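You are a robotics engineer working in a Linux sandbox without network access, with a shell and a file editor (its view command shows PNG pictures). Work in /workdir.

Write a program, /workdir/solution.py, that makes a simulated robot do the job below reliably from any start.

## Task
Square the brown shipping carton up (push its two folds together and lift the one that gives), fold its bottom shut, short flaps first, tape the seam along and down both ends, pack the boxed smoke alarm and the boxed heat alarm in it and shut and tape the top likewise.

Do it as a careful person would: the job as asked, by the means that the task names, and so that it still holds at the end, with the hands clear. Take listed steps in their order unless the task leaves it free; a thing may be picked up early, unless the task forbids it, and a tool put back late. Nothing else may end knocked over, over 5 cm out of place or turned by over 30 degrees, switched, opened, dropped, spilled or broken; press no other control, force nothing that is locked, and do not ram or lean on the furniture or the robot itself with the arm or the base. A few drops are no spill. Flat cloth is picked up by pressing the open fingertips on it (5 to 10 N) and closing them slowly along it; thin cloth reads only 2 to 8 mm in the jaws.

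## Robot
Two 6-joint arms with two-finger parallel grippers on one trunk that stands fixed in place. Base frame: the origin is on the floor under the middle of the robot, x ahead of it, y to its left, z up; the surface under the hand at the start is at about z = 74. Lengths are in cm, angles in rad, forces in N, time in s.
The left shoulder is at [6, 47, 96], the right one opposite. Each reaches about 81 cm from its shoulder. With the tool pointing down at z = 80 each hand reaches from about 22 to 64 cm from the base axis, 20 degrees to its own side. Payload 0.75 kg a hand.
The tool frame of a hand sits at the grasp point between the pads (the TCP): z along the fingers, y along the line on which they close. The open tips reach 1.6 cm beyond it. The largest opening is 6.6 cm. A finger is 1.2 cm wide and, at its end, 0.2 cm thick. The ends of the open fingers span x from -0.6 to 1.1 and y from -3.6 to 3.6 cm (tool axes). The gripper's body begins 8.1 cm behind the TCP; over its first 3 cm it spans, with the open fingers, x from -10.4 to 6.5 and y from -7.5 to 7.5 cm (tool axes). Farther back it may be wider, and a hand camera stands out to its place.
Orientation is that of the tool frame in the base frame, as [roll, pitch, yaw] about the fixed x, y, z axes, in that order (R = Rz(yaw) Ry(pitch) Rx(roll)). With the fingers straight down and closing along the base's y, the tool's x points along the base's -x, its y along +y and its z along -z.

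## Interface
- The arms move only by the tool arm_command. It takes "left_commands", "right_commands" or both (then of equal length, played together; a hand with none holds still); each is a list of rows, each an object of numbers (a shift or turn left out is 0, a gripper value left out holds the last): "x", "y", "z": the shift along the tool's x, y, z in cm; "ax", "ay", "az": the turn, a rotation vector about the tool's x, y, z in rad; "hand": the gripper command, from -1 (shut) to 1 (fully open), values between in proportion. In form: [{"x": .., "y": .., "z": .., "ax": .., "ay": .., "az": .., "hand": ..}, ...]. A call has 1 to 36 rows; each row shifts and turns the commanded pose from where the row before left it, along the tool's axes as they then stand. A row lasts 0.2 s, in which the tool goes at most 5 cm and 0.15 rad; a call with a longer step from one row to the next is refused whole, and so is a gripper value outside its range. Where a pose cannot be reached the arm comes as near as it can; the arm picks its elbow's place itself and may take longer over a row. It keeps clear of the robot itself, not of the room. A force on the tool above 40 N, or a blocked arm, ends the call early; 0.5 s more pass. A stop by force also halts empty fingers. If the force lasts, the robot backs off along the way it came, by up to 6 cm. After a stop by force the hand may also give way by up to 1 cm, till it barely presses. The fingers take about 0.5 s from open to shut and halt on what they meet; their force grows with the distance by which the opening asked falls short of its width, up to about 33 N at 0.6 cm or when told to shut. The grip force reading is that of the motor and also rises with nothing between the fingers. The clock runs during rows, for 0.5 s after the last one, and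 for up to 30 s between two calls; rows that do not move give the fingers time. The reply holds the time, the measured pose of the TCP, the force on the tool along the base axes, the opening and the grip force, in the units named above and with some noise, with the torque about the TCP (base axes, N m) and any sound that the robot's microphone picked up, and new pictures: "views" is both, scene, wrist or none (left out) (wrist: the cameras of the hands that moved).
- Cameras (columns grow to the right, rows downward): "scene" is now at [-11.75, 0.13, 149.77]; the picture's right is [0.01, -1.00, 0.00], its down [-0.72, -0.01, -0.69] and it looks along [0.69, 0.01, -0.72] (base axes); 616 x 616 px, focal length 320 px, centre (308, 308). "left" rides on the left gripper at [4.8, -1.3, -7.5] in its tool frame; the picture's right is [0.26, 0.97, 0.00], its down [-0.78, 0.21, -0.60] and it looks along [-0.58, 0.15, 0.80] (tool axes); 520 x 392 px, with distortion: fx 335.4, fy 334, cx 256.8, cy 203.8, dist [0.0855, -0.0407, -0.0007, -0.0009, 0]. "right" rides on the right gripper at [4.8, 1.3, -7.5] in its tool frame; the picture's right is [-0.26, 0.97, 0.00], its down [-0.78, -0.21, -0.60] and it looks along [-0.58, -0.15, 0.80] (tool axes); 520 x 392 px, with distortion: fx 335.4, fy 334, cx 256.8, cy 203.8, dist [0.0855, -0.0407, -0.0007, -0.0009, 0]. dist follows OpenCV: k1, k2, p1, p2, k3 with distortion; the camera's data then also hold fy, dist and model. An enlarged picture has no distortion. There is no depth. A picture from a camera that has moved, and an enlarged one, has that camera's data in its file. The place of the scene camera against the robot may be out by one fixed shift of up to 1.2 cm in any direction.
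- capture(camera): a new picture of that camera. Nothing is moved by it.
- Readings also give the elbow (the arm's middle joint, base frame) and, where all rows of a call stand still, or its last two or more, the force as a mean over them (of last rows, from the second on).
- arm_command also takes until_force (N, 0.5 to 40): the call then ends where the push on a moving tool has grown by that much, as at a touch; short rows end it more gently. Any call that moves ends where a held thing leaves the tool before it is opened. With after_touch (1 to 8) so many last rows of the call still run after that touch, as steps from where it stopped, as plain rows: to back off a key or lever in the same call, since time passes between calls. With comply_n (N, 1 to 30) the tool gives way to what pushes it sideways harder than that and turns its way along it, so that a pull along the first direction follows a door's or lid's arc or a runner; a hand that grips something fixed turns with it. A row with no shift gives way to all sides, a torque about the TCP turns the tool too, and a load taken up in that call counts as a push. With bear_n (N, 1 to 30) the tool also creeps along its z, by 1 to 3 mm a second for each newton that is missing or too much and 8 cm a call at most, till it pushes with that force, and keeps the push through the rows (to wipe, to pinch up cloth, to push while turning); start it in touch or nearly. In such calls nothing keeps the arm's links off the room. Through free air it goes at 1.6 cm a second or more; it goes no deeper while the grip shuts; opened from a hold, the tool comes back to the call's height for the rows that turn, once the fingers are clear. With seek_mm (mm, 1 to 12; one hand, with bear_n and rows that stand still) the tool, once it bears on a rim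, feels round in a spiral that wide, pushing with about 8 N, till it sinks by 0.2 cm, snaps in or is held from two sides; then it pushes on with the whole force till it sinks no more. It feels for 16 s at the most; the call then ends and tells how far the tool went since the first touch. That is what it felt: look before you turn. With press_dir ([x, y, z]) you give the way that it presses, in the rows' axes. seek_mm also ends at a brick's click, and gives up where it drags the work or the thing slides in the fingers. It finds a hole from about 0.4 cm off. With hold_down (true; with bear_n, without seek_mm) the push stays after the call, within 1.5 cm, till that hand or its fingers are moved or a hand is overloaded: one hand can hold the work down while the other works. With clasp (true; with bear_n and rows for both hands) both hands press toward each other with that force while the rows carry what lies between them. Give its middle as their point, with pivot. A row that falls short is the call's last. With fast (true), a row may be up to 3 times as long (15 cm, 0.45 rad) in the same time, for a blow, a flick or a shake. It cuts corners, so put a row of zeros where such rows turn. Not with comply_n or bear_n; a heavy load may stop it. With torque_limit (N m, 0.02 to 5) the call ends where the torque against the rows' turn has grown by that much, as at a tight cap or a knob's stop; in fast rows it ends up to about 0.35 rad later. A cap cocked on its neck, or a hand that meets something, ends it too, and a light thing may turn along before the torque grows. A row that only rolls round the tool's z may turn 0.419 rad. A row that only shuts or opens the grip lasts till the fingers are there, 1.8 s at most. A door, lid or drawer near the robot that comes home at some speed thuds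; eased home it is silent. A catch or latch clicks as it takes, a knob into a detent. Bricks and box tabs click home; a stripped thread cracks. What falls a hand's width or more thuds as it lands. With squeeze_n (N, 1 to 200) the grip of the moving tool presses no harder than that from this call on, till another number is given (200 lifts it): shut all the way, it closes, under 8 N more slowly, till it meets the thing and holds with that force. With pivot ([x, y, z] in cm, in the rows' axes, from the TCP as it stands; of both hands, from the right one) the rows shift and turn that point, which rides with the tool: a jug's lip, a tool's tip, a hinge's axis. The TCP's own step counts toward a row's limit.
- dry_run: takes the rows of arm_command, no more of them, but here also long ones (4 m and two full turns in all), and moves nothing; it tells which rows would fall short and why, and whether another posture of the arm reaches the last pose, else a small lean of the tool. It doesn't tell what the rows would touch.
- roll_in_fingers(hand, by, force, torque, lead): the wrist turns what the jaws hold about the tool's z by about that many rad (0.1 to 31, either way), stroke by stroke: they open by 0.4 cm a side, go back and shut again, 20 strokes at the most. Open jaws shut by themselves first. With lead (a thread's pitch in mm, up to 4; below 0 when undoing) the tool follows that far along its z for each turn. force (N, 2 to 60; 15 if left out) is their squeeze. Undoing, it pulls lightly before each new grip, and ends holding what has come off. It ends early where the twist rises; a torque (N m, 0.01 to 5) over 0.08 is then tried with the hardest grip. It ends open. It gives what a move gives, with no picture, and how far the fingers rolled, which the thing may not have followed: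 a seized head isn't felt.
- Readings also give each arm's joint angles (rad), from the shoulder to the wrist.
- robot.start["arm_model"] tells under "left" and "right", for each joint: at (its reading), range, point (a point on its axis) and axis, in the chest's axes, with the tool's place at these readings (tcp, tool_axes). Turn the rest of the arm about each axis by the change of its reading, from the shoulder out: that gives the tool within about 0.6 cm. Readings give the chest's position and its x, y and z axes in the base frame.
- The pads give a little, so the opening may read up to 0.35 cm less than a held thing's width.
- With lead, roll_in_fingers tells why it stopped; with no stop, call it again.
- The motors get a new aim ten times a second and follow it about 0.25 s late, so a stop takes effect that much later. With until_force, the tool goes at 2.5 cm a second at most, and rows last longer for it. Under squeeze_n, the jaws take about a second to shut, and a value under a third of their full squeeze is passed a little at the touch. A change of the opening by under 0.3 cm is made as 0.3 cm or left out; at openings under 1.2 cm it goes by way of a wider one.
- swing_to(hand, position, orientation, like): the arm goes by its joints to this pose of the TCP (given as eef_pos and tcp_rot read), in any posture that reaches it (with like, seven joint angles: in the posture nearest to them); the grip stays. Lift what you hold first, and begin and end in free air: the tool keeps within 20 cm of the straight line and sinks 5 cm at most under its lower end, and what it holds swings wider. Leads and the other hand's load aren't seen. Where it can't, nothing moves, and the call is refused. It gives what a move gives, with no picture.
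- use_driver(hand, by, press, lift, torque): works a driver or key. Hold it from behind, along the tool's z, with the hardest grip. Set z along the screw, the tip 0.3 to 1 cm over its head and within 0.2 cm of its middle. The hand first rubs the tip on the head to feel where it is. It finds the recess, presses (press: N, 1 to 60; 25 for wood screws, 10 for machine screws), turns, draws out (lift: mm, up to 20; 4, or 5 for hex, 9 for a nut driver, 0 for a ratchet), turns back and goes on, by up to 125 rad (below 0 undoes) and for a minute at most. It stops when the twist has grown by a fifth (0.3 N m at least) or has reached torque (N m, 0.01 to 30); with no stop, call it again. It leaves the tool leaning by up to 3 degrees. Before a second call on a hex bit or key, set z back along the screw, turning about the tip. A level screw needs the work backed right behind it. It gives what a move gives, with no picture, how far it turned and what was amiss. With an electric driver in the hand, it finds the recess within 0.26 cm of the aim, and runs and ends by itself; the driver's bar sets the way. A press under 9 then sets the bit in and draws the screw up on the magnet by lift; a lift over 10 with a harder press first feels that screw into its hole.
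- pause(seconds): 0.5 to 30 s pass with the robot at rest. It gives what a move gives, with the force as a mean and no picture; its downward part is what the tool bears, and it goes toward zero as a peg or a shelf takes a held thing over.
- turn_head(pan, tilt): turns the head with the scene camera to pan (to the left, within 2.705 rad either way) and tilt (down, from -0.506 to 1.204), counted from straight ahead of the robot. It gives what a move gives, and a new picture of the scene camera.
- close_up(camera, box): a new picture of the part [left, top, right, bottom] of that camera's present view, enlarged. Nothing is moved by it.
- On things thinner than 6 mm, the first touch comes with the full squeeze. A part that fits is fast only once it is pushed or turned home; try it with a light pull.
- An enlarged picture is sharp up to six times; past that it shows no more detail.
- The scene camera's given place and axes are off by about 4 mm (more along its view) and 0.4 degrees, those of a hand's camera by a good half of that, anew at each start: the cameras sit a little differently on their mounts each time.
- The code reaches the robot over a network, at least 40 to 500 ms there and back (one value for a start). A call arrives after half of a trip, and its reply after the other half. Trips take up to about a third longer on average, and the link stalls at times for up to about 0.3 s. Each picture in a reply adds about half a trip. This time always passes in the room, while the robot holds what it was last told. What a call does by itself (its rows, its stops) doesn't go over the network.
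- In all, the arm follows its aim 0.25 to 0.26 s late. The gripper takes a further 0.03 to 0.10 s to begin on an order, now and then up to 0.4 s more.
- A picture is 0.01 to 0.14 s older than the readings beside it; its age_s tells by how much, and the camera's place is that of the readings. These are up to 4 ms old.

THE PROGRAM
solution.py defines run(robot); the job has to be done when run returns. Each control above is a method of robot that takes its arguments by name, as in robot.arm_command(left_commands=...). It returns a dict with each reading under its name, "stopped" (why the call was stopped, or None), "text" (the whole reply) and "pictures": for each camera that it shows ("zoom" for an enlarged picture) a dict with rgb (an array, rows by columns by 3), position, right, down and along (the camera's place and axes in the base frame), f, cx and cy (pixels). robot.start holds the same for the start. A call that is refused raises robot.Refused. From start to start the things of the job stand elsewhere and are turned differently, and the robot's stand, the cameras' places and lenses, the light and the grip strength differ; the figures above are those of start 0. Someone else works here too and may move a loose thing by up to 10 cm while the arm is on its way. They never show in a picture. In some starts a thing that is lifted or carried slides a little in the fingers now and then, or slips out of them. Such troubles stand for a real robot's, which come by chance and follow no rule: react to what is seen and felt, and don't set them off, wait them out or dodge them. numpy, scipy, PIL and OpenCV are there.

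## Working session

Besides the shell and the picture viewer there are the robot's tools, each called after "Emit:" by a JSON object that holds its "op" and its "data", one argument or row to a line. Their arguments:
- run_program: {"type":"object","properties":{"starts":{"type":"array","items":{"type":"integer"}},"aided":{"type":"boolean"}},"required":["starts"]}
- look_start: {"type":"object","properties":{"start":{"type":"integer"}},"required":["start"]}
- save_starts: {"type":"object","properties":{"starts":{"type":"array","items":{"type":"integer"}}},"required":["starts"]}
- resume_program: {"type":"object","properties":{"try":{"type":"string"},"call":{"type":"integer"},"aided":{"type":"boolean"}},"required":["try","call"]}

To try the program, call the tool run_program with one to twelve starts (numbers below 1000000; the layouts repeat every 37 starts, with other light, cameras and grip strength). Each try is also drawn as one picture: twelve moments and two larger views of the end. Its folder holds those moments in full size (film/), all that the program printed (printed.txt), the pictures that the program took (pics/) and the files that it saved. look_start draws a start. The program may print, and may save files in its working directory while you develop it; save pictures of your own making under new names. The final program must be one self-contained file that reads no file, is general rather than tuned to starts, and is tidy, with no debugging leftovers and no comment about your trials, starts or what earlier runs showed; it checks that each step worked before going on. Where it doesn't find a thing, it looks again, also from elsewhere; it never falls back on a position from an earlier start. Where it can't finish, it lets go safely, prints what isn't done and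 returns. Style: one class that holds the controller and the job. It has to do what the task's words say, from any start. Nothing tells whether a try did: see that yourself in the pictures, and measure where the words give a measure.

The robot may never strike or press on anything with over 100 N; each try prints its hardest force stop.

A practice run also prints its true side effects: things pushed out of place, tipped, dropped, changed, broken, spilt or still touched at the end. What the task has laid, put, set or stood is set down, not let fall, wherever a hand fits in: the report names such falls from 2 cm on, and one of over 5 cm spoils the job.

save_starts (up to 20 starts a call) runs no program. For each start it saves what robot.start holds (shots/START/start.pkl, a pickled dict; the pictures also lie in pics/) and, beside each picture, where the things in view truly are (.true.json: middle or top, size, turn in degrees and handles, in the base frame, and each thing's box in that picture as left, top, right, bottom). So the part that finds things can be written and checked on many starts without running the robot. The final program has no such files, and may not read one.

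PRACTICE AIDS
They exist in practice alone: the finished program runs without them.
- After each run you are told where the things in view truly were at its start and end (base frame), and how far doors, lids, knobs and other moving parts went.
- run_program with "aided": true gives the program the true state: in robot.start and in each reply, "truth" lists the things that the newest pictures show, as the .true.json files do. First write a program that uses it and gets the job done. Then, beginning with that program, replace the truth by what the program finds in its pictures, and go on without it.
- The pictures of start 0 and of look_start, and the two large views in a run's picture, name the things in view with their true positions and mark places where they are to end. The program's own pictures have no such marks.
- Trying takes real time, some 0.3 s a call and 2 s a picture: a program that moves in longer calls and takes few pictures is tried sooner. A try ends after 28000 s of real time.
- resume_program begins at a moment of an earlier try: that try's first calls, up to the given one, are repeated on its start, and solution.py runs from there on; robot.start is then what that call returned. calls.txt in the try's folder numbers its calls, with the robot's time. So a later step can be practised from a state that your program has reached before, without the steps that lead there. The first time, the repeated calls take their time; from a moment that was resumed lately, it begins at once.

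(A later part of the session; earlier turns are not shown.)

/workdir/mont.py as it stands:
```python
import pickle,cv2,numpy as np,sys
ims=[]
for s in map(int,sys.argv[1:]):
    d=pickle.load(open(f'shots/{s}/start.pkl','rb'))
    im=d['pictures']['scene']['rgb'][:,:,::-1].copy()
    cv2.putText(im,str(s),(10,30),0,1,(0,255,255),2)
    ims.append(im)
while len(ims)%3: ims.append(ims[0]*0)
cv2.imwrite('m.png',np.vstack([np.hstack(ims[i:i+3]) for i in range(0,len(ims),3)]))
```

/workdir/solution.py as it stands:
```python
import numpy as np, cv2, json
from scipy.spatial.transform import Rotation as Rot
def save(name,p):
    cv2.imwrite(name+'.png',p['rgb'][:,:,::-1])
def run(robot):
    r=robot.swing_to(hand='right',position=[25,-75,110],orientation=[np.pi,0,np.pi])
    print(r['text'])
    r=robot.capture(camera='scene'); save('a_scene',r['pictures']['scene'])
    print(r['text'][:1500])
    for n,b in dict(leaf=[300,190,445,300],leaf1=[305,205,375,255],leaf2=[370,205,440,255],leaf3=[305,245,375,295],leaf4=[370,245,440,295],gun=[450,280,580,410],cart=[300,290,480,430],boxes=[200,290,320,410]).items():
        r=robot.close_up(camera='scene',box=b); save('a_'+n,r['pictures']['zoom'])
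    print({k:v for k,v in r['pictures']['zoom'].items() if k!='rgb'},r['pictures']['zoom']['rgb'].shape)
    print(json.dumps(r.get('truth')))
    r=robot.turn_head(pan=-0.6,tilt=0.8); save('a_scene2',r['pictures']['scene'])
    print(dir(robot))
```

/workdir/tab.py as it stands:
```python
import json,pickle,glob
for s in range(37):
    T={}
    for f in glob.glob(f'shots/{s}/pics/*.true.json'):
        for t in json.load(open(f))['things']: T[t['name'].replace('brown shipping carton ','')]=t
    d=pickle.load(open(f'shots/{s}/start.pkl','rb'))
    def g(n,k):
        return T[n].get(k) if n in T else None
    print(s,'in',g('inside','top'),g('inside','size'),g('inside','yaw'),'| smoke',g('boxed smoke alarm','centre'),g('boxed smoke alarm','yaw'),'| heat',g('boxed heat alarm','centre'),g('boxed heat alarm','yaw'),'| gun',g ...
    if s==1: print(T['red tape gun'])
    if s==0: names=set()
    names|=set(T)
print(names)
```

Emit:
{"op": "run_program", "data": {
  "starts": [0],
  "aided": true
}}

```text
start 0: the program ran to its end; ended at 6 s after 11 calls; force stops 0; side effects: none; picture: runs/004_start0/film.png
truly, at the start (base frame, cm): boxed smoke alarm middle [31.4, 16.4, 79.2], turned 143.0 degrees; brown shipping carton inside top [33.3, -10.5, 82.8], turned -90.0 degrees; boxed heat alarm middle [49.1, 19.3, 79.2], turned 123.0 degrees; brown shipping carton left bottom flap middle [28.8, -7.0, 74.9], turned to 0.0 degrees (shut 90.0, open 0.0); brown shipping carton front bottom flap middle [28.4, -10.5, 74.2], turned to 0.0 degrees (shut 90.0, open 0.0); brown shipping carton left wall middle [39.0, -7.0, 74.9], turned to 2.0 degrees (shut 90.0, open 0.0); brown shipping carton back bottom flap middle [28.4, -27.5, 75.2], turned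 to 0.0 degrees (shut 90.0, open 0.0); brown shipping carton back wall middle [39.0, -27.5, 75.2], turned to 178.0 degrees (shut 90.0, open 0.0); brown shipping carton left top flap middle [49.2, -7.0, 74.9], turned to 0.0 degrees (shut 90.0, open 0.0); brown shipping carton front top flap middle [49.6, -10.5, 74.2], turned to 0.0 degrees (shut 90.0, open 0.0); brown shipping carton back top flap middle [49.6, -27.5, 75.2], turned to 0.0 degrees (shut 90.0, open 0.0)
truly, at the end (base frame, cm): brown shipping carton middle [39.0, -10.5, 74.2], turned -90.0 degrees; boxed smoke alarm middle [31.4, 16.4, 79.2], turned 143.0 degrees; brown shipping carton inside top [33.3, -10.5, 82.8], turned -90.0 degrees; boxed heat alarm middle [49.1, 19.3, 79.2], turned 123.0 degrees; small circuit board middle [27.5, -77.9, 76.1], turned -90.0 degrees; pink board rest middle [27.5, -78.0, 74.7], turned -90.0 degrees; orange dust cap middle [38.5, -75.5, 75.0], turned -90.0 degrees; alarm cover middle [51.0, -75.5, 76.4], turned -65.0 degrees; alarm chassis middle [47.0, -91.0, 75.8], turned -90.0 degrees; red tape gun middle [42.4, -53.8, 76.9], turned 5.0 degrees
truly, parts that move: brown shipping carton left bottom flap turns from 90 (shut) to 0 (open) degrees: 0 at the start, 0 to 0 on the way, 0 at the end; brown shipping carton front bottom flap turns from 90 (shut) to 0 (open) degrees: 0 at the start, 0 to 0 on the way, 0 at the end; brown shipping carton left wall turns from 90 (shut) to 0 (open) degrees: 2 at the start, 2 to 2 on the way, 2 at the end; brown shipping carton back bottom flap turns from 90 (shut) to 0 (open) degrees: 0 at the start, 0 to 0 on the way, 0 at the end; brown shipping carton back wall turns from 90 (shut) to 0 (open) degrees: 178 at the start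, 178 to 178 on the way, 178 at the end; brown shipping carton left top flap turns from 90 (shut) to 0 (open) degrees: 0 at the start, 0 to 0 on the way, 0 at the end; brown shipping carton front top flap turns from 90 (shut) to 0 (open) degrees: 0 at the start, 0 to 0 on the way, 0 at the end; brown shipping carton back top flap turns from 90 (shut) to 0 (open) degrees: 0 at the start, 0 to 0 on the way, 0 at the end
126, -0.01, 3.142]
right_force: [6.6, -9.3, 4.3]
right_ft_torque: [-0.1, -0.16, -0.03]
right_gripper_width: 6.59
right_grasp_force: 0.0
right_joint angles: [-0.97, -0.042, 0.0, 1.513, 0.0, 1.689, -0.972]
right_elbow: [8.59, -50.9, 126.2]
chest position: [-0.03, -0.02, 95.99]
chest axes: [[1.0, -0.0001, 0.0], [0.0001, 1.0, 0.0], [0.0, 0.0, 1.0]]
head pan, tilt: [0.014, 0.808]
taken
{'position': array([-1.1750e+01,  1.3000e-01,  1.4977e+02]), 'right': array([ 0.0145, -0.9999,  0.    ]), 'down': array([-0.7227, -0.0105, -0.6911]), 'along': array([ 0.691 ,  0.01  , -0.7228]), 'f': 1644.3, 'cx': 554.4, 'cy': 92.4, 'age_s': 0.047} (616, 616, 3)
[{"name": "brown shipping carton", "centre": [39.0, -10.5, 74.2], "size": [24.0, 12.6, 0.4], "yaw": -90.0, "tilt": 0, "foot_top_z": [74.0, 74.3]}, {"name": "boxed smoke alarm", "centre": [31.4, 16.4, 79.2], "size": [10.4, 5.2, 10.4], "yaw": 143.0, "tilt": 0, "foot_top_z": [74.0, 84.4]}, {"name": "brown shipping carton inside", "top": [33.3, -10.5, 82.8], "size": [22.8, 15.8], "yaw": -90.0}, {"name": "boxed heat alarm", "centre": [49.1, 19.3, 79.2], "size": [10.4, 5.2, 10.4], "yaw": 123.0, "tilt": 0, "foot_top_z": [74.0, 84.4]}, {"name": "small circuit board", "centre": [27.5, -77.9, 76.1], "size": [8.2, 5.5, 1.5], "yaw": -90.0, "tilt": 0, "foot_top_z": [75.4, 76.8]}, {"name": "pink board rest", "centre": [27.5, -78.0, 74.7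], "size": [10.0, 4.0, 1.4], "yaw": -90.0, "tilt": 0, "foot_top_z": [74.0, 75.4]}, {"name": "orange dust cap", "centre": [38.5, -75.5, 75.0], "size": [5.4, 5.4, 2.1], "yaw": -90.0, "tilt": 0, "foot_top_z": [74.0, 76.1]}, {"name": "alarm cover", "centre": [51.0, -75.5, 76.4], "size": [10.1, 10.1, 4.9], "yaw": -65.0, "tilt": 0, "foot_top_z": [74.0, 78.9]}, {"name": "alarm chassis", "centre": [47.0, -91.0, 75.8], "size": [10.1, 10.1, 2.1], "yaw": -90.0, "tilt": 0, "foot_top_z": [74.8, 76.9]}, {"name": "red tape gun", "centre": [42.4, -53.8, 76.9], "size": [30.7, 12.5, 5.8], "yaw": 5.0, "tilt": 0, "foot_top_z": [74.0, 79.8], "handles": [[33.2, -56.3, 76.9]]}]
['Refused', '__class__', '__delattr__', '__dict__', '__dir__', '__doc__', '__eq__', '__firstlineno__', '__format__', '__ge__', '__getattr__', '__getattribute__', '__getstate__', '__gt__', '__hash__', '__init__', '__init_subclass__', '__le__', '__lt__', '__module__', '__ne__', '__new__', '__reduce__', '__reduce_ex__', '__repr__', '__setattr__', '__sizeof__', '__static_attributes__', '__str__', '__subclasshook__', '__weakref__', '_answer', '_n', 'start']
```

```bash
cd /workdir; ls -R runs/004_start0 | head -40; cd runs/004_start0; python3 -c "
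import cv2,numpy as np
a=[cv2.imread(f'a_leaf{i}.png') for i in (1,2,3,4)]
print([x.shape for x in a])
cv2.imwrite('/workdir/m.png',np.vstack([np.hstack(a[:2]),np.hstack(a[2:])]))
a=[cv2.resize(cv2.imread(f'a_{i}.png'),(616,616)) for i in ('gun','cart','boxes','scene2')]
cv2.imwrite('/workdir/m2.png',np.vstack([np.hstack(a[:2]),np.hstack(a[2:])]))
"
```

```text
runs/004_start0:
a_boxes.png
a_cart.png
a_gun.png
a_leaf.png
a_leaf1.png
a_leaf2.png
a_leaf3.png
a_leaf4.png
a_scene.png
a_scene2.png
calls.txt
film
film.png
pics
printed.txt
solution.py

runs/004_start0/film:
00_0s.png
01_0s.png
02_3s.png
03_3s.png
04_3s.png
05_3s.png
06_6s.png
07_6s.png
08_6s.png
09_6s.png
10_6s.png
11_6s.png

runs/004_start0/pics:
000_left.json
000_left.png
000_right.json
000_right.png
000_scene.json
000_scene.png
002_scene.json
[(616, 616, 3), (616, 616, 3), (616, 616, 3), (616, 616, 3)]
```

View /workdir/m.png

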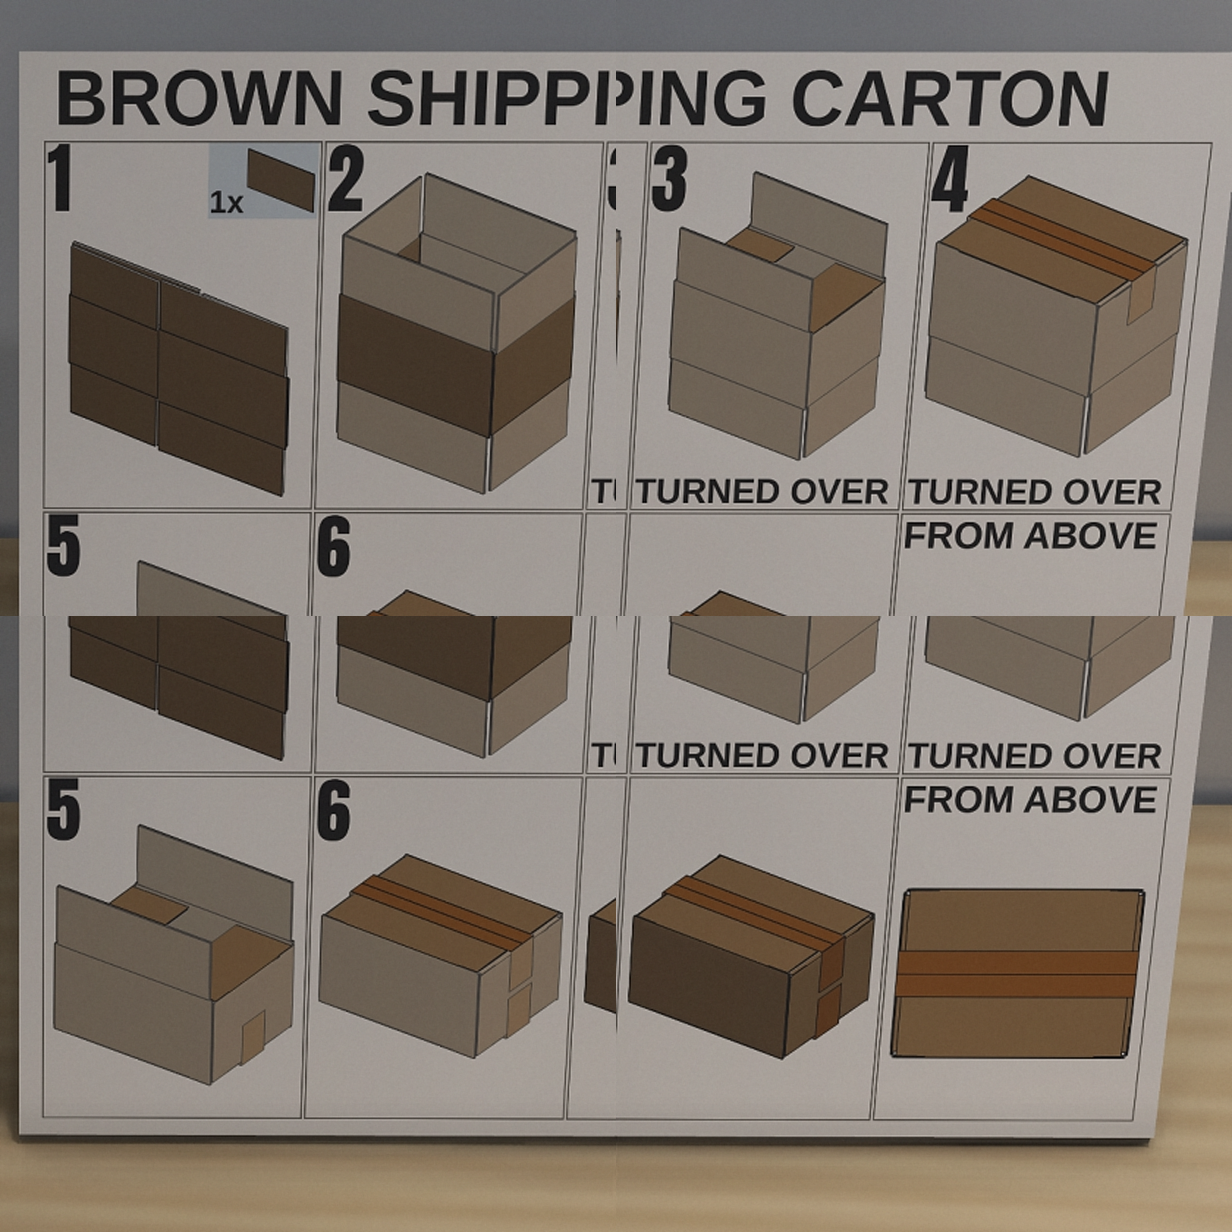

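View /workdir/m2.png

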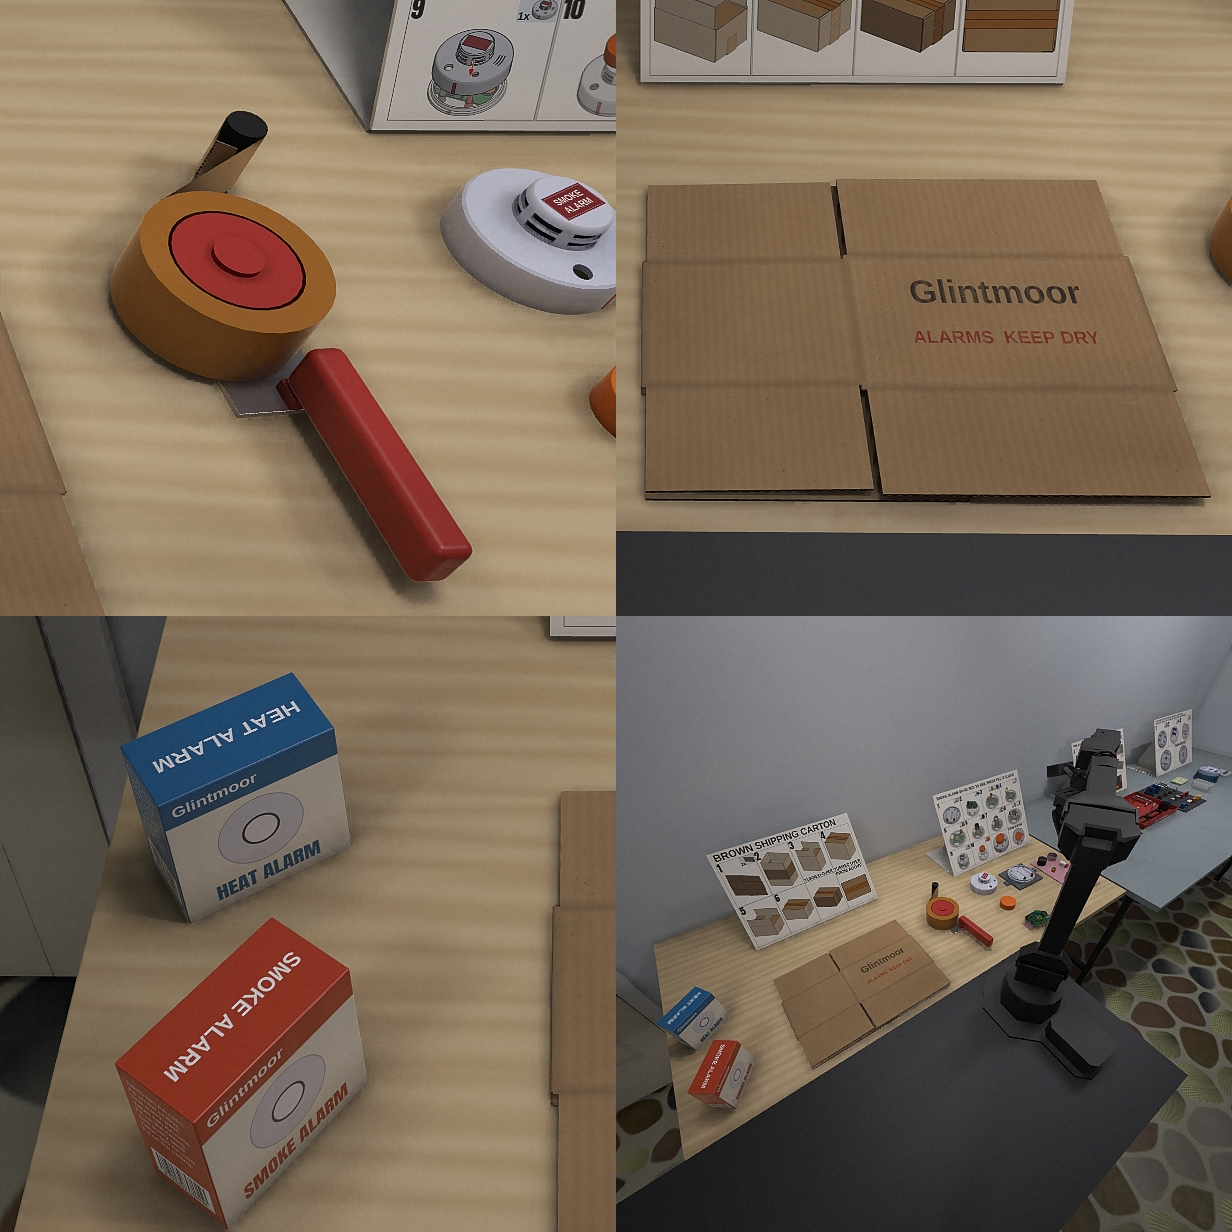

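```bash
cd /workdir
cat > lib.py <<'E'
import numpy as np, cv2, json
from scipy.spatial.transform import Rotation as Rot
np.set_printoptions(precision=2,suppress=True,linewidth=160)
def unit(v):
    v=np.asarray(v,float); return v/np.linalg.norm(v)
def rv(v): return Rot.from_rotvec(np.asarray(v,float)).as_matrix()
def Rz(a): return rv([0,0,np.radians(a)])
def Ry(a): return rv([0,np.radians(a),0])
def Rx(a): return rv([np.radians(a),0,0])
def logR(R): return Rot.from_matrix(R).as_rotvec()
DOWN=np.diag([-1.,1,-1])
def frame(z,y):
    z=unit(z); y=np.asarray(y,float); y=unit(y-z*(y@z)); return np.column_stack([np.cross(y,z),y,z])
class Bot:
    def __init__(s,robot):
        s.r=robot; s.last=robot.start; s.n=0
        s.cmd={h:s.pose(h) for h in('left','right')}
    def pose(s,h):
        return np.array(s.last[h+'_eef_pos'],float),Rot.from_euler('xyz',s.last[h+'_tcp_rot']).as_matrix()
    def rows(s,h,way,n=None,speed=3.0,turn=0.12):
        p,R=s.cmd[h]; out=[]; poses=[]
        for w in way:
            q=p if w[0] is None else np.asarray(w[0],float); Q=R if w[1] is None else w[1]
            a=logR(R.T@Q)
            k=n or max(1,int(np.ceil(max(np.linalg.norm(q-p)/speed,np.linalg.norm(a)/turn))))
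            p0,R0=p,R
            for i in range(1,k+1):
                pn=p0+(q-p0)*i/k; Rn=R0@rv(a*i/k)
                d=R.T@(pn-p); t=logR(R.T@Rn)
                row=dict(x=d[0],y=d[1],z=d[2],ax=t[0],ay=t[1],az=t[2])
                row={k_:float(v) for k_,v in row.items()}
                if len(w)>2 and w[2] is not None: row['hand']=float(w[2])
                out.append(row); p,R=pn,Rn; poses.append((p,R))
        return out,poses
    def go(s,left=None,right=None,n=None,speed=3.0,turn=0.12,**kw):
        ways={h:w for h,w in(('left',left),('right',right)) if w is not None}
        ways={h:(w if isinstance(w,list) else [w]) for h,w in ways.items()}
        if n is None and len(ways)==2 and all(len(w)==1 for w in ways.values()):
            n=max(len(s.rows(h,w,None,speed,turn)[0]) for h,w in ways.items())
        rs={h:s.rows(h,w,n,speed,turn) for h,w in ways.items()}
        N=max(len(r[0]) for r in rs.values())
        for h,(r,ps) in rs.items():
            while len(r)<N: r.append({'x':0.0}); ps.append(ps[-1])
        for i in range(0,N,36):
            s.last=s.r.arm_command(**{h+'_commands':r[0][i:i+36] for h,r in rs.items()},**kw)
            if s.last['stopped']:
                print('  STOP',s.last['stopped'])
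                for h in rs: s.cmd[h]=s.pose(h)
                return s.last
            for h in rs: s.cmd[h]=rs[h][1][min(N,i+36)-1]
        return s.last
    def grip(s,h,v,**kw):
        return s.go(**{h:[(None,None,v)]},**kw)
    def swing(s,h,p,R,**kw):
        s.last=s.r.swing_to(hand=h,position=[float(x) for x in p],orientation=[float(x) for x in Rot.from_matrix(R).as_euler('xyz')],**kw)
        s.cmd[h]=(np.array(p,float),R)
    def show(s,tag='',hands=('left','right')):
        for h in hands:
            p,R=s.pose(h); q,Q=s.cmd[h]
            print(f"{tag} t={s.last['time']:.0f} {h[0]} p={p} err={p-q} rot={np.degrees(logR(R@Q.T)).round(1)} F={np.array(s.last[h+'_force'])} w={s.last[h+'_gripper_width']}")
    def pic(s,name,cam='scene',box=None):
        r=s.r.capture(camera=cam) if box is None else s.r.close_up(camera=cam,box=[int(b) for b in box])
        p=r['pictures'][cam if box is None else 'zoom']
        cv2.imwrite(name+'.png',p['rgb'][:,:,::-1])
        json.dump({k:(v.tolist() if hasattr(v,'tolist') else v) for k,v in p.items() if k!='rgb'}|{'truth':r.get('truth'),'read':{k:v for k,v in s.last.items() if k.startswith(('left','right'))}},open(name+'.json','w'))
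        s.truth={t['name'].replace('brown shipping carton ',''):t for t in (r.get('truth') or [])}
        return p
    def look(s,name,c,half=25):
        cam=s.r.capture(camera='scene')['pictures']['scene'] if not hasattr(s,'cam') else s.cam
        s.cam=cam
        d=np.asarray(c,float)-cam['position']; z=d@cam['along']
        u=cam['cx']+cam['f']*(d@cam['right'])/z; v=cam['cy']+cam['f']*(d@cam['down'])/z; k=half*cam['f']/z
        u=np.clip(u,k,616-k); v=np.clip(v,k,616-k)
        return s.pic(name,'scene',[u-k,v-k,u+k,v+k])
    def head(s,pan,tilt):
        s.last=s.r.turn_head(pan=pan,tilt=tilt); s.cam=s.last['pictures']['scene']
    def ang(s,tag=''):
        T=s.truth
        c=T.get('brown shipping carton',{})
        print(tag,'carton',c.get('centre'),c.get('yaw'),c.get('tilt'),{k.replace(' flap','').replace('bottom','B').replace('top','T'):t['now'] for k,t in T.items() if 'now' in t})
E
cat > mk.sh <<'E'
#!/bin/bash
cat lib.py $1 > solution.py
E
chmod +x mk.sh
cat > grid.py <<'E'
import sys,cv2,numpy as np,glob,os
# grid.py run cols size names...
run=sorted(glob.glob('runs/*'))[-1] if sys.argv[1]=='-' else glob.glob('runs/'+sys.argv[1]+'*')[0]
cols=int(sys.argv[2]); S=int(sys.argv[3]); ims=[]
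for n in sys.argv[4:]:
    for f in sorted(glob.glob(f'{run}/{n}.png')):
        im=cv2.imread(f); k=S/max(im.shape[:2]); im=cv2.resize(im,None,fx=k,fy=k,interpolation=cv2.INTER_AREA)
        im=(255*(im/255.)**0.75).astype(np.uint8)
        cv2.putText(im,os.path.basename(f)[:-4],(5,18),0,0.6,(0,255,255),2); ims.append(im)
H=max(i.shape[0] for i in ims)
ims=[cv2.copyMakeBorder(i,0,H-i.shape[0],0,S-i.shape[1],0) for i in ims]
while len(ims)%cols: ims.append(ims[0]*0)
cv2.imwrite('m.png',np.vstack([np.hstack(ims[i:i+cols]) for i in range(0,len(ims),cols)]))
print(run,len(ims))
E
cat > e1.py <<'E'
def run(robot):
    b=Bot(robot); b.show('0')
    b.go(right=([32,-15,100],DOWN)); b.show('a',['right'])
    for i in range(3):
        b.go(right=(None,None)); b.show('zero',['right'])
    b.go(right=([45,-15,100],DOWN)); b.show('b',['right'])
    b.go(right=([32,-15,100],DOWN)); b.show('c',['right'])
    b.go(right=([32,-5,100],DOWN)); b.show('c',['right'])
    b.go(right=([32,-15,100],DOWN)); b.show('c',['right'])
    b.look('g0',[32,-15,110],20)
    b.go(right=([32,-15,100],Rz(90)@DOWN)); b.show('d',['right'])
    b.look('g1',[32,-15,110],20)
    b.go(right=([32,-15,100],Rz(0)@DOWN,-1)); b.show('d',['right'])
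    b.look('g2',[32,-15,104],10)
    b.go(right=([48,-53,92],DOWN,1)); b.show('e',['right'])
    b.pic('h0','right')
    b.go(right=([50,-42,88],Rz(-90)@DOWN,1)); b.show('e',['right'])
    b.pic('h1','right')
    b.go(right=([52,-45,84],Rz(-90)@Ry(-25)@DOWN,1)); b.show('e',['right'])
    b.pic('h2','right')
    b.go(right=([53,-55,90],DOWN,1)); b.show('e',['right'])
    b.go(right=([52,-58,84],Rz(90)@DOWN,1)); b.show('e',['right'])
    b.pic('h3','right')
    b.go(right=([32,-56,100],DOWN,1)); b.show('e',['right'])
    b.pic('h4','right')
    print(b.last['text'])
E
./mk.sh e1.py
```

```text
(no output)
```

Emit:
{"op": "run_program", "data": {
  "starts": [0],
  "aided": true
}}

```text
start 0: the program ran to its end; ended at 36 s after 25 calls; force stops 0; side effects: none; picture: runs/005_start0/film.png
truly, at the start (base frame, cm): boxed smoke alarm middle [31.4, 16.4, 79.2], turned 143.0 degrees; brown shipping carton inside top [33.3, -10.5, 82.8], turned -90.0 degrees; boxed heat alarm middle [49.1, 19.3, 79.2], turned 123.0 degrees; brown shipping carton left bottom flap middle [28.8, -7.0, 74.9], turned to 0.0 degrees (shut 90.0, open 0.0); brown shipping carton front bottom flap middle [28.4, -10.5, 74.2], turned to 0.0 degrees (shut 90.0, open 0.0); brown shipping carton left wall middle [39.0, -7.0, 74.9], turned to 2.0 degrees (shut 90.0, open 0.0); brown shipping carton back bottom flap middle [28.4, -27.5, 75.2], turned to 0.0 degrees (shut 90.0, open 0.0); brown shipping carton back wall middle [39.0, -27.5, 75.2], turned to 178.0 degrees (shut 90.0, open 0.0); brown shipping carton left top flap middle [49.2, -7.0, 74.9], turned to 0.0 degrees (shut 90.0, open 0.0); brown shipping carton front top flap middle [49.6, -10.5, 74.2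], turned to 0.0 degrees (shut 90.0, open 0.0); brown shipping carton back top flap middle [49.6, -27.5, 75.2], turned to 0.0 degrees (shut 90.0, open 0.0)
truly, at the end (base frame, cm): boxed smoke alarm middle [31.4, 16.4, 79.2], turned 143.0 degrees; brown shipping carton inside top [33.3, -10.5, 82.8], turned -90.0 degrees; boxed heat alarm middle [49.1, 19.3, 79.2], turned 123.0 degrees; red tape gun middle [42.4, -53.8, 76.9], turned 5.0 degrees; orange dust cap middle [38.5, -75.5, 75.0], turned -90.0 degrees; small circuit board middle [27.5, -77.9, 76.1], turned -90.0 degrees; pink board rest middle [27.5, -78.0, 74.7], turned -90.0 degrees; alarm cover middle [51.0, -75.5, 76.4], turned -65.0 degrees; brown shipping carton right wall middle [39.0, -31.0, 74.5], turned to 2.0 degrees (shut 90.0, open 0.0); brown shipping carton back bottom flap middle [28.4, -27.5, 75.2], turned to 0.0 degrees (shut 90.0, open 0.0); brown shipping carton back wall middle [39.0, -27.5, 75.2], turned to 178.0 degrees (shut 90.0, open 0.0); brown shipping carton back top flap middle [49.6, -27.5, 75.2], turned to 0.0 degrees (shut 90.0, open 0.0)
truly, parts that move: brown shipping carton left bottom flap turns from 90 (shut) to 0 (open) degrees: 0 at the start, 0 to 0 on the way, 0 at the end; brown shipping carton front bottom flap turns from 90 (shut) to 0 (open) degrees: 0 at the start, 0 to 0 on the way, 0 at the end; brown shipping carton left wall turns from 90 (shut) to 0 (open) degrees: 2 at the start, 2 to 2 on the way, 2 at the end; brown shipping carton back bottom flap turns from 90 (shut) to 0 (open) degrees: 0 at the start, 0 to 0 on the way, 0 at the end; brown shipping carton back wall turns from 90 (shut) to 0 (open) degrees: 178 at the start, 178 to 178 on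 the way, 178 at the end; brown shipping carton left top flap turns from 90 (shut) to 0 (open) degrees: 0 at the start, 0 to 0 on the way, 0 at the end; brown shipping carton front top flap turns from 90 (shut) to 0 (open) degrees: 0 at the start, 0 to 0 on the way, 0 at the end; brown shipping carton back top flap turns from 90 (shut) to 0 (open) degrees: 0 at the start, 0 to 0 on the way, 0 at the end
0. 0. 0.] F=[-0.2 -0.5 -0.6] w=6.59
a t=1 r p=[ 31.97 -14.87 100.36] err=[-0.03  0.13  0.36] rot=[0.2 0.  0. ] F=[3.7 4.  3.7] w=6.59
zero t=2 r p=[ 31.97 -14.89 100.31] err=[-0.03  0.11  0.31] rot=[0.1 0.  0. ] F=[3.6 3.9 4.2] w=6.59
zero t=3 r p=[ 31.99 -14.91 100.29] err=[-0.01  0.09  0.29] rot=[0.1 0.  0. ] F=[4.1 3.7 3. ] w=6.59
zero t=4 r p=[ 31.99 -14.91 100.28] err=[-0.01  0.09  0.28] rot=[ 0.1 -0.  -0.1] F=[2.2 4.6 2.5] w=6.59
b t=5 r p=[ 44.9  -15.23 100.06] err=[-0.1  -0.23  0.06] rot=[-0.   0.1 -0.4] F=[-12.1  -9.5  -5.9] w=6.59
c t=7 r p=[ 32.   -14.87  99.64] err=[ 0.    0.13 -0.36] rot=[-0.5  0.5 -0.1] F=[ 7.7 10.1  2.1] w=6.59
c t=8 r p=[32.22 -5.13 99.92] err=[ 0.22 -0.13 -0.08] rot=[-0.1  0.  -0.1] F=[ -7.6 -13.1  -4.5] w=6.59
c t=10 r p=[ 32.14 -14.79  99.6 ] err=[ 0.14  0.21 -0.4 ] rot=[-0.6  0.4 -0.3] F=[7.7 9.7 1.8] w=6.59
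d t=13 r p=[ 32.03 -14.92  99.62] err=[ 0.03  0.08 -0.38] rot=[-0.5  0.5 -0.2] F=[ 3.4  4.2 -0.3] w=6.59
d t=17 r p=[ 32.02 -14.94  99.55] err=[ 0.02  0.06 -0.45] rot=[-0.4  0.4  0.6] F=[ 2.8  4.1 -1.5] w=0.0
e t=20 r p=[ 47.72 -52.72  91.73] err=[-0.28  0.28 -0.27] rot=[ 0.9  0.3 -0.2] F=[-9.6  1.8 -1.1] w=6.59
e t=24 r p=[ 49.75 -41.99  87.98] err=[-0.25  0.01 -0.02] rot=[ 0.6  0.4 -0.1] F=[-12.2  -1.4  -0.1] w=6.59
e t=26 r p=[ 51.74 -44.7   83.95] err=[-0.26  0.3  -0.05] rot=[ 1.3  0.2 -0.2] F=[-11.6  -2.6   1.3] w=6.59
e t=29 r p=[ 52.55 -54.63  89.65] err=[-0.45  0.37 -0.35] rot=[ 0.8  0.2 -0.1] F=[-11.2   1.9  -1. ] w=6.59
e t=32 r p=[ 51.99 -57.49  83.97] err=[-0.01  0.51 -0.03] rot=[ 1.  -0.1  0.2] F=[ 2.4 -1.2  3.6] w=6.59
e t=36 r p=[ 32.21 -55.7   99.62] err=[ 0.21  0.3  -0.38] rot=[ 1.1 -0.2  0.5] F=[ 7.6 -2.3  1.3] w=6.59
time: 36.0
left_eef_pos: [31.96, 72.36, 105.42]
left_tcp_rot: [-3.121, -0.018, -3.138]
left_force: [-0.1, -0.3, 0.5]
left_ft_torque: [0.0, 0.03, 0.01]
left_gripper_width: 6.59
left_grasp_force: 0.1
left_joint angles: [-0.775, 0.03, 0.0, 1.553, 0.002, 1.587, -0.771]
left_elbow: [10.91, 51.8, 125.8]
right_eef_pos: [32.21, -55.7, 99.62]
right_tcp_rot: [3.122, 0.004, -3.133]
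right_force: [7.6, -2.3, 1.3]
right_ft_torque: [-0.16, -0.19, 0.01]
right_gripper_width: 6.59
right_grasp_force: 0.1
right_joint angles: [-0.333, -0.244, 0.0, 2.049, 0.019, 1.34, -0.349]
right_elbow: [4.61, -46.49, 126.49]
right joints allow a turn about the tool's z of: [3.316, -2.618]
chest position: [-0.03, -0.02, 95.99]
chest axes: [[1.0, 0.0, 0.0], [0.0, 1.0, 0.0], [0.0, 0.0, 1.0]]
head pan, tilt: [0.014, 0.808]
```

```bash
cd /workdir; python3 grid.py - 3 560 'g?' 'h[0-4]'
```

```text
runs/005_start0 9
```

View /workdir/m.png

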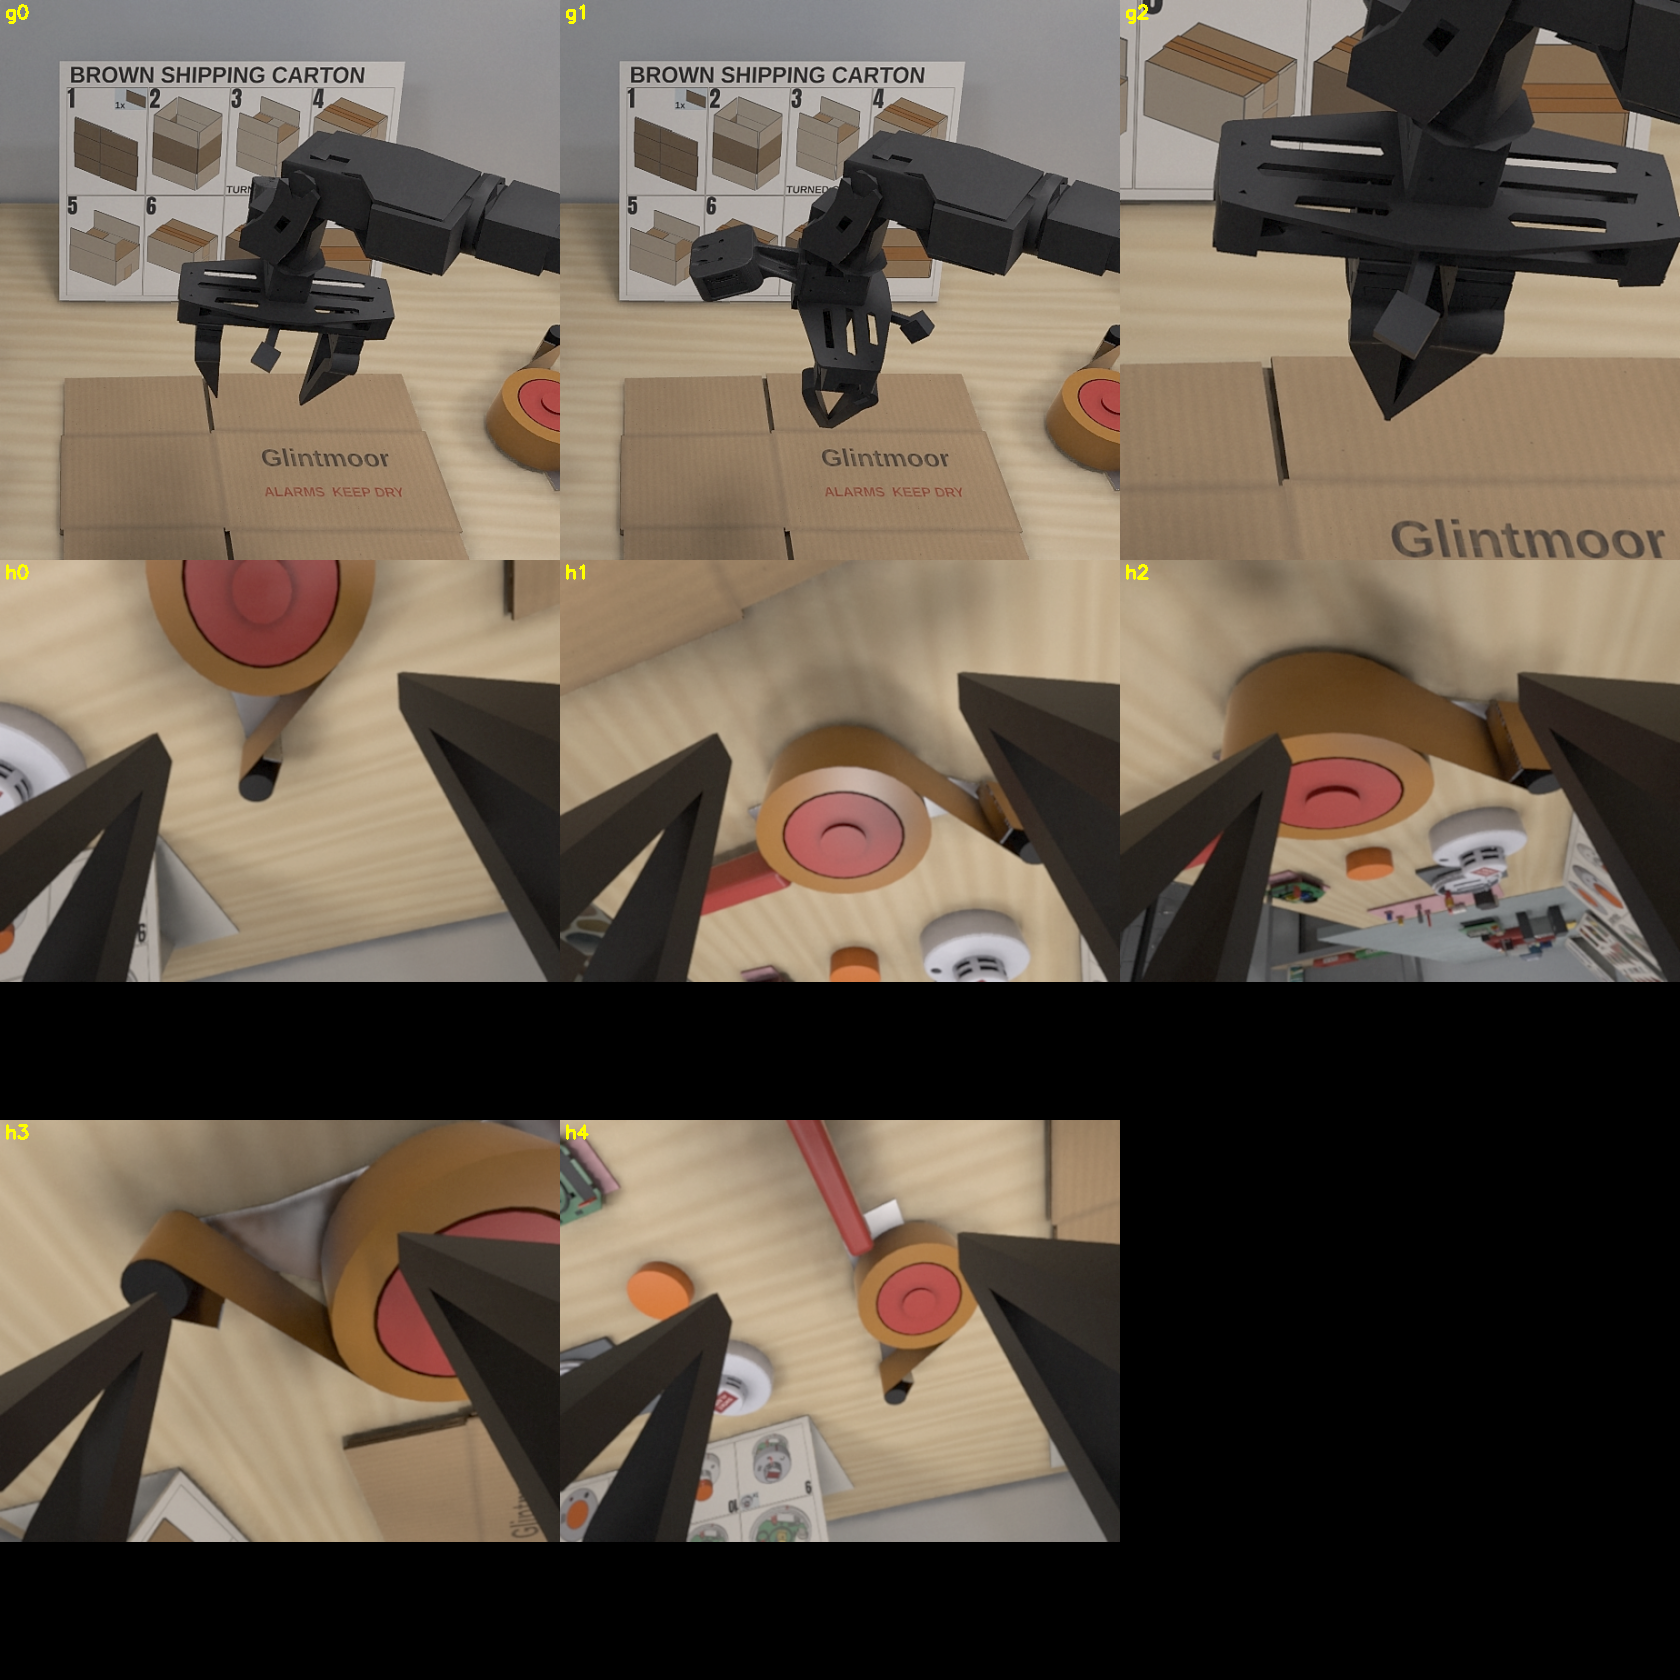

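```bash
cd /workdir; cat > geo.py <<'E'
import numpy as np,json
np.set_printoptions(precision=2,suppress=True,linewidth=160)
def load(f):
    c=json.load(open(f)); return {k:(np.array(v) if isinstance(v,list) and k!='truth' else v) for k,v in c.items()}
def ray(c,u,v): return c['along']+c['right']*(u-c['cx'])/c['f']+c['down']*(v-c['cy'])/c.get('fy',c['f'])
def onz(c,u,v,z):
    d=ray(c,u,v); return c['position']+d*(z-c['position'][2])/d[2]
def proj(c,p):
    d=np.asarray(p,float)-c['position']; z=d@c['along']; return np.stack([c['cx']+c['f']*(d@c['right'])/z,c['cy']+c['f']*(d@c['down'])/z],-1)
E
ls runs/004_start0/pics; python3 - <<'E'
from geo import *
c=load('runs/004_start0/pics/008_zoom.json')
print(c)
for n,u,v,z in [('hub',238,256,79.8),('rollL',139,240,79.3),('rollR',336,282,79.3),('roller',246,128,79.4),('h1',306,350,78.2),('h2',340,349,78.2),('h3',468,545,78.2),('h4',432,562,78.2),('plate',238,415,74.2),('blade',222,143,79.3)]:
    print(n,onz(c,u,v,z))
c=load('runs/004_start0/pics/009_zoom.json')
for n,u,v,z in [('fl',33,186,75),('fr',481,181,75.3),('nr',594,495,75.3),('nl',30,491,75),('wall l far',27,262,75),('wall r near',561,391,75.3)]:
    print(n,onz(c,u,v,z))
E
```

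```text
000_left.json
000_left.png
000_right.json
000_right.png
000_scene.json
000_scene.png
002_scene.json
002_scene.png
003_zoom.json
003_zoom.png
004_zoom.json
004_zoom.png
005_zoom.json
005_zoom.png
006_zoom.json
006_zoom.png
007_zoom.json
007_zoom.png
008_zoom.json
008_zoom.png
009_zoom.json
009_zoom.png
010_zoom.json
010_zoom.png
011_scene.json
011_scene.png
{'position': array([-11.75,   0.13, 149.77]), 'right': array([ 0.01, -1.  ,  0.  ]), 'down': array([-0.72, -0.01, -0.69]), 'along': array([ 0.69,  0.01, -0.72]), 'f': 1517.8, 'cx': -672.9, 'cy': 132.7, 'age_s': 0.047}
hub [ 45.83 -52.95  79.8 ]
rollL [ 47.4  -47.87  79.3 ]
rollR [ 44.35 -58.3   79.3 ]
roller [ 56.8 -58.   79.4]
h1 [ 40.24 -55.3   78.2 ]
h2 [ 40.33 -57.28  78.2 ]
h3 [ 27.99 -58.39  78.2 ]
h4 [ 27.   -56.05  78.2 ]
plate [ 38.43 -52.42  74.2 ]
blade [ 55.54 -56.02  79.3 ]
fl [52.77  0.56 75.  ]
fr [ 53.69 -39.75  75.3 ]
nr [ 24.03 -39.75  75.3 ]
nl [23.89  0.46 75.  ]
wall l far [44.28  0.97 75.  ]
wall r near [ 32.39 -40.09  75.3 ]
```

```bash
cd /workdir; cat > e2.py <<'E'
def run(robot):
    b=Bot(robot)
    G=Rz(5); c=np.array([42.4,-53.8,0])
    g=c+G@[-4.8,-1.69,0]
    b.head(-0.5,0.8)
    b.go(right=(g+[0,0,90],G@DOWN,1)); b.go(right=(g+[0,0,76.6],None)); b.show('a',['right'])
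    b.look('g0',g+[5,0,78],18)
    b.grip('right',-1); b.show('a',['right']); print(b.last['right_grasp_force'])
    b.pic('h0','right')
    b.go(right=(g+[0,0,90],None),speed=1.5); b.show('a',['right'])
    b.look('g1',g+[5,0,90],20); print(b.truth.get('red tape gun'))
    b.pic('h1','right')
    b.go(right=([25,-20,100],None)); b.show('a',['right'])
    b.head(0,0.8)
    b.look('g2',[35,-20,100],20); print(b.truth.get('red tape gun'))
    b.go(right=([28,-15,105],Rz(90)@DOWN)); b.show('a',['right'])
    b.look('g3',[28,-5,105],20); print(b.truth.get('red tape gun'))
    b.look('g4',[33,3,105],5)
    b.go(right=([28,-15,105],Rz(170)@DOWN)); b.show('a',['right'])
    b.look('g5',[9,-8,105],6); print(b.truth.get('red tape gun'))
    b.go(right=([28,-15,105],Rz(90)@DOWN)); b.show('a',['right'])
    # gun hanging down, tool z forward
    R=frame([1,0,0],[0,-1,0])
    print(R)
    b.go(right=([35,-15,110],Ry(-45)@Rz(60)@DOWN)); b.show('a',['right'])
    b.look('g6',[38,-5,110],20); print(b.truth.get('red tape gun'))
    print(b.last['right_joint angles'])
E
./mk.sh e2.py
```

```text
(no output)
```

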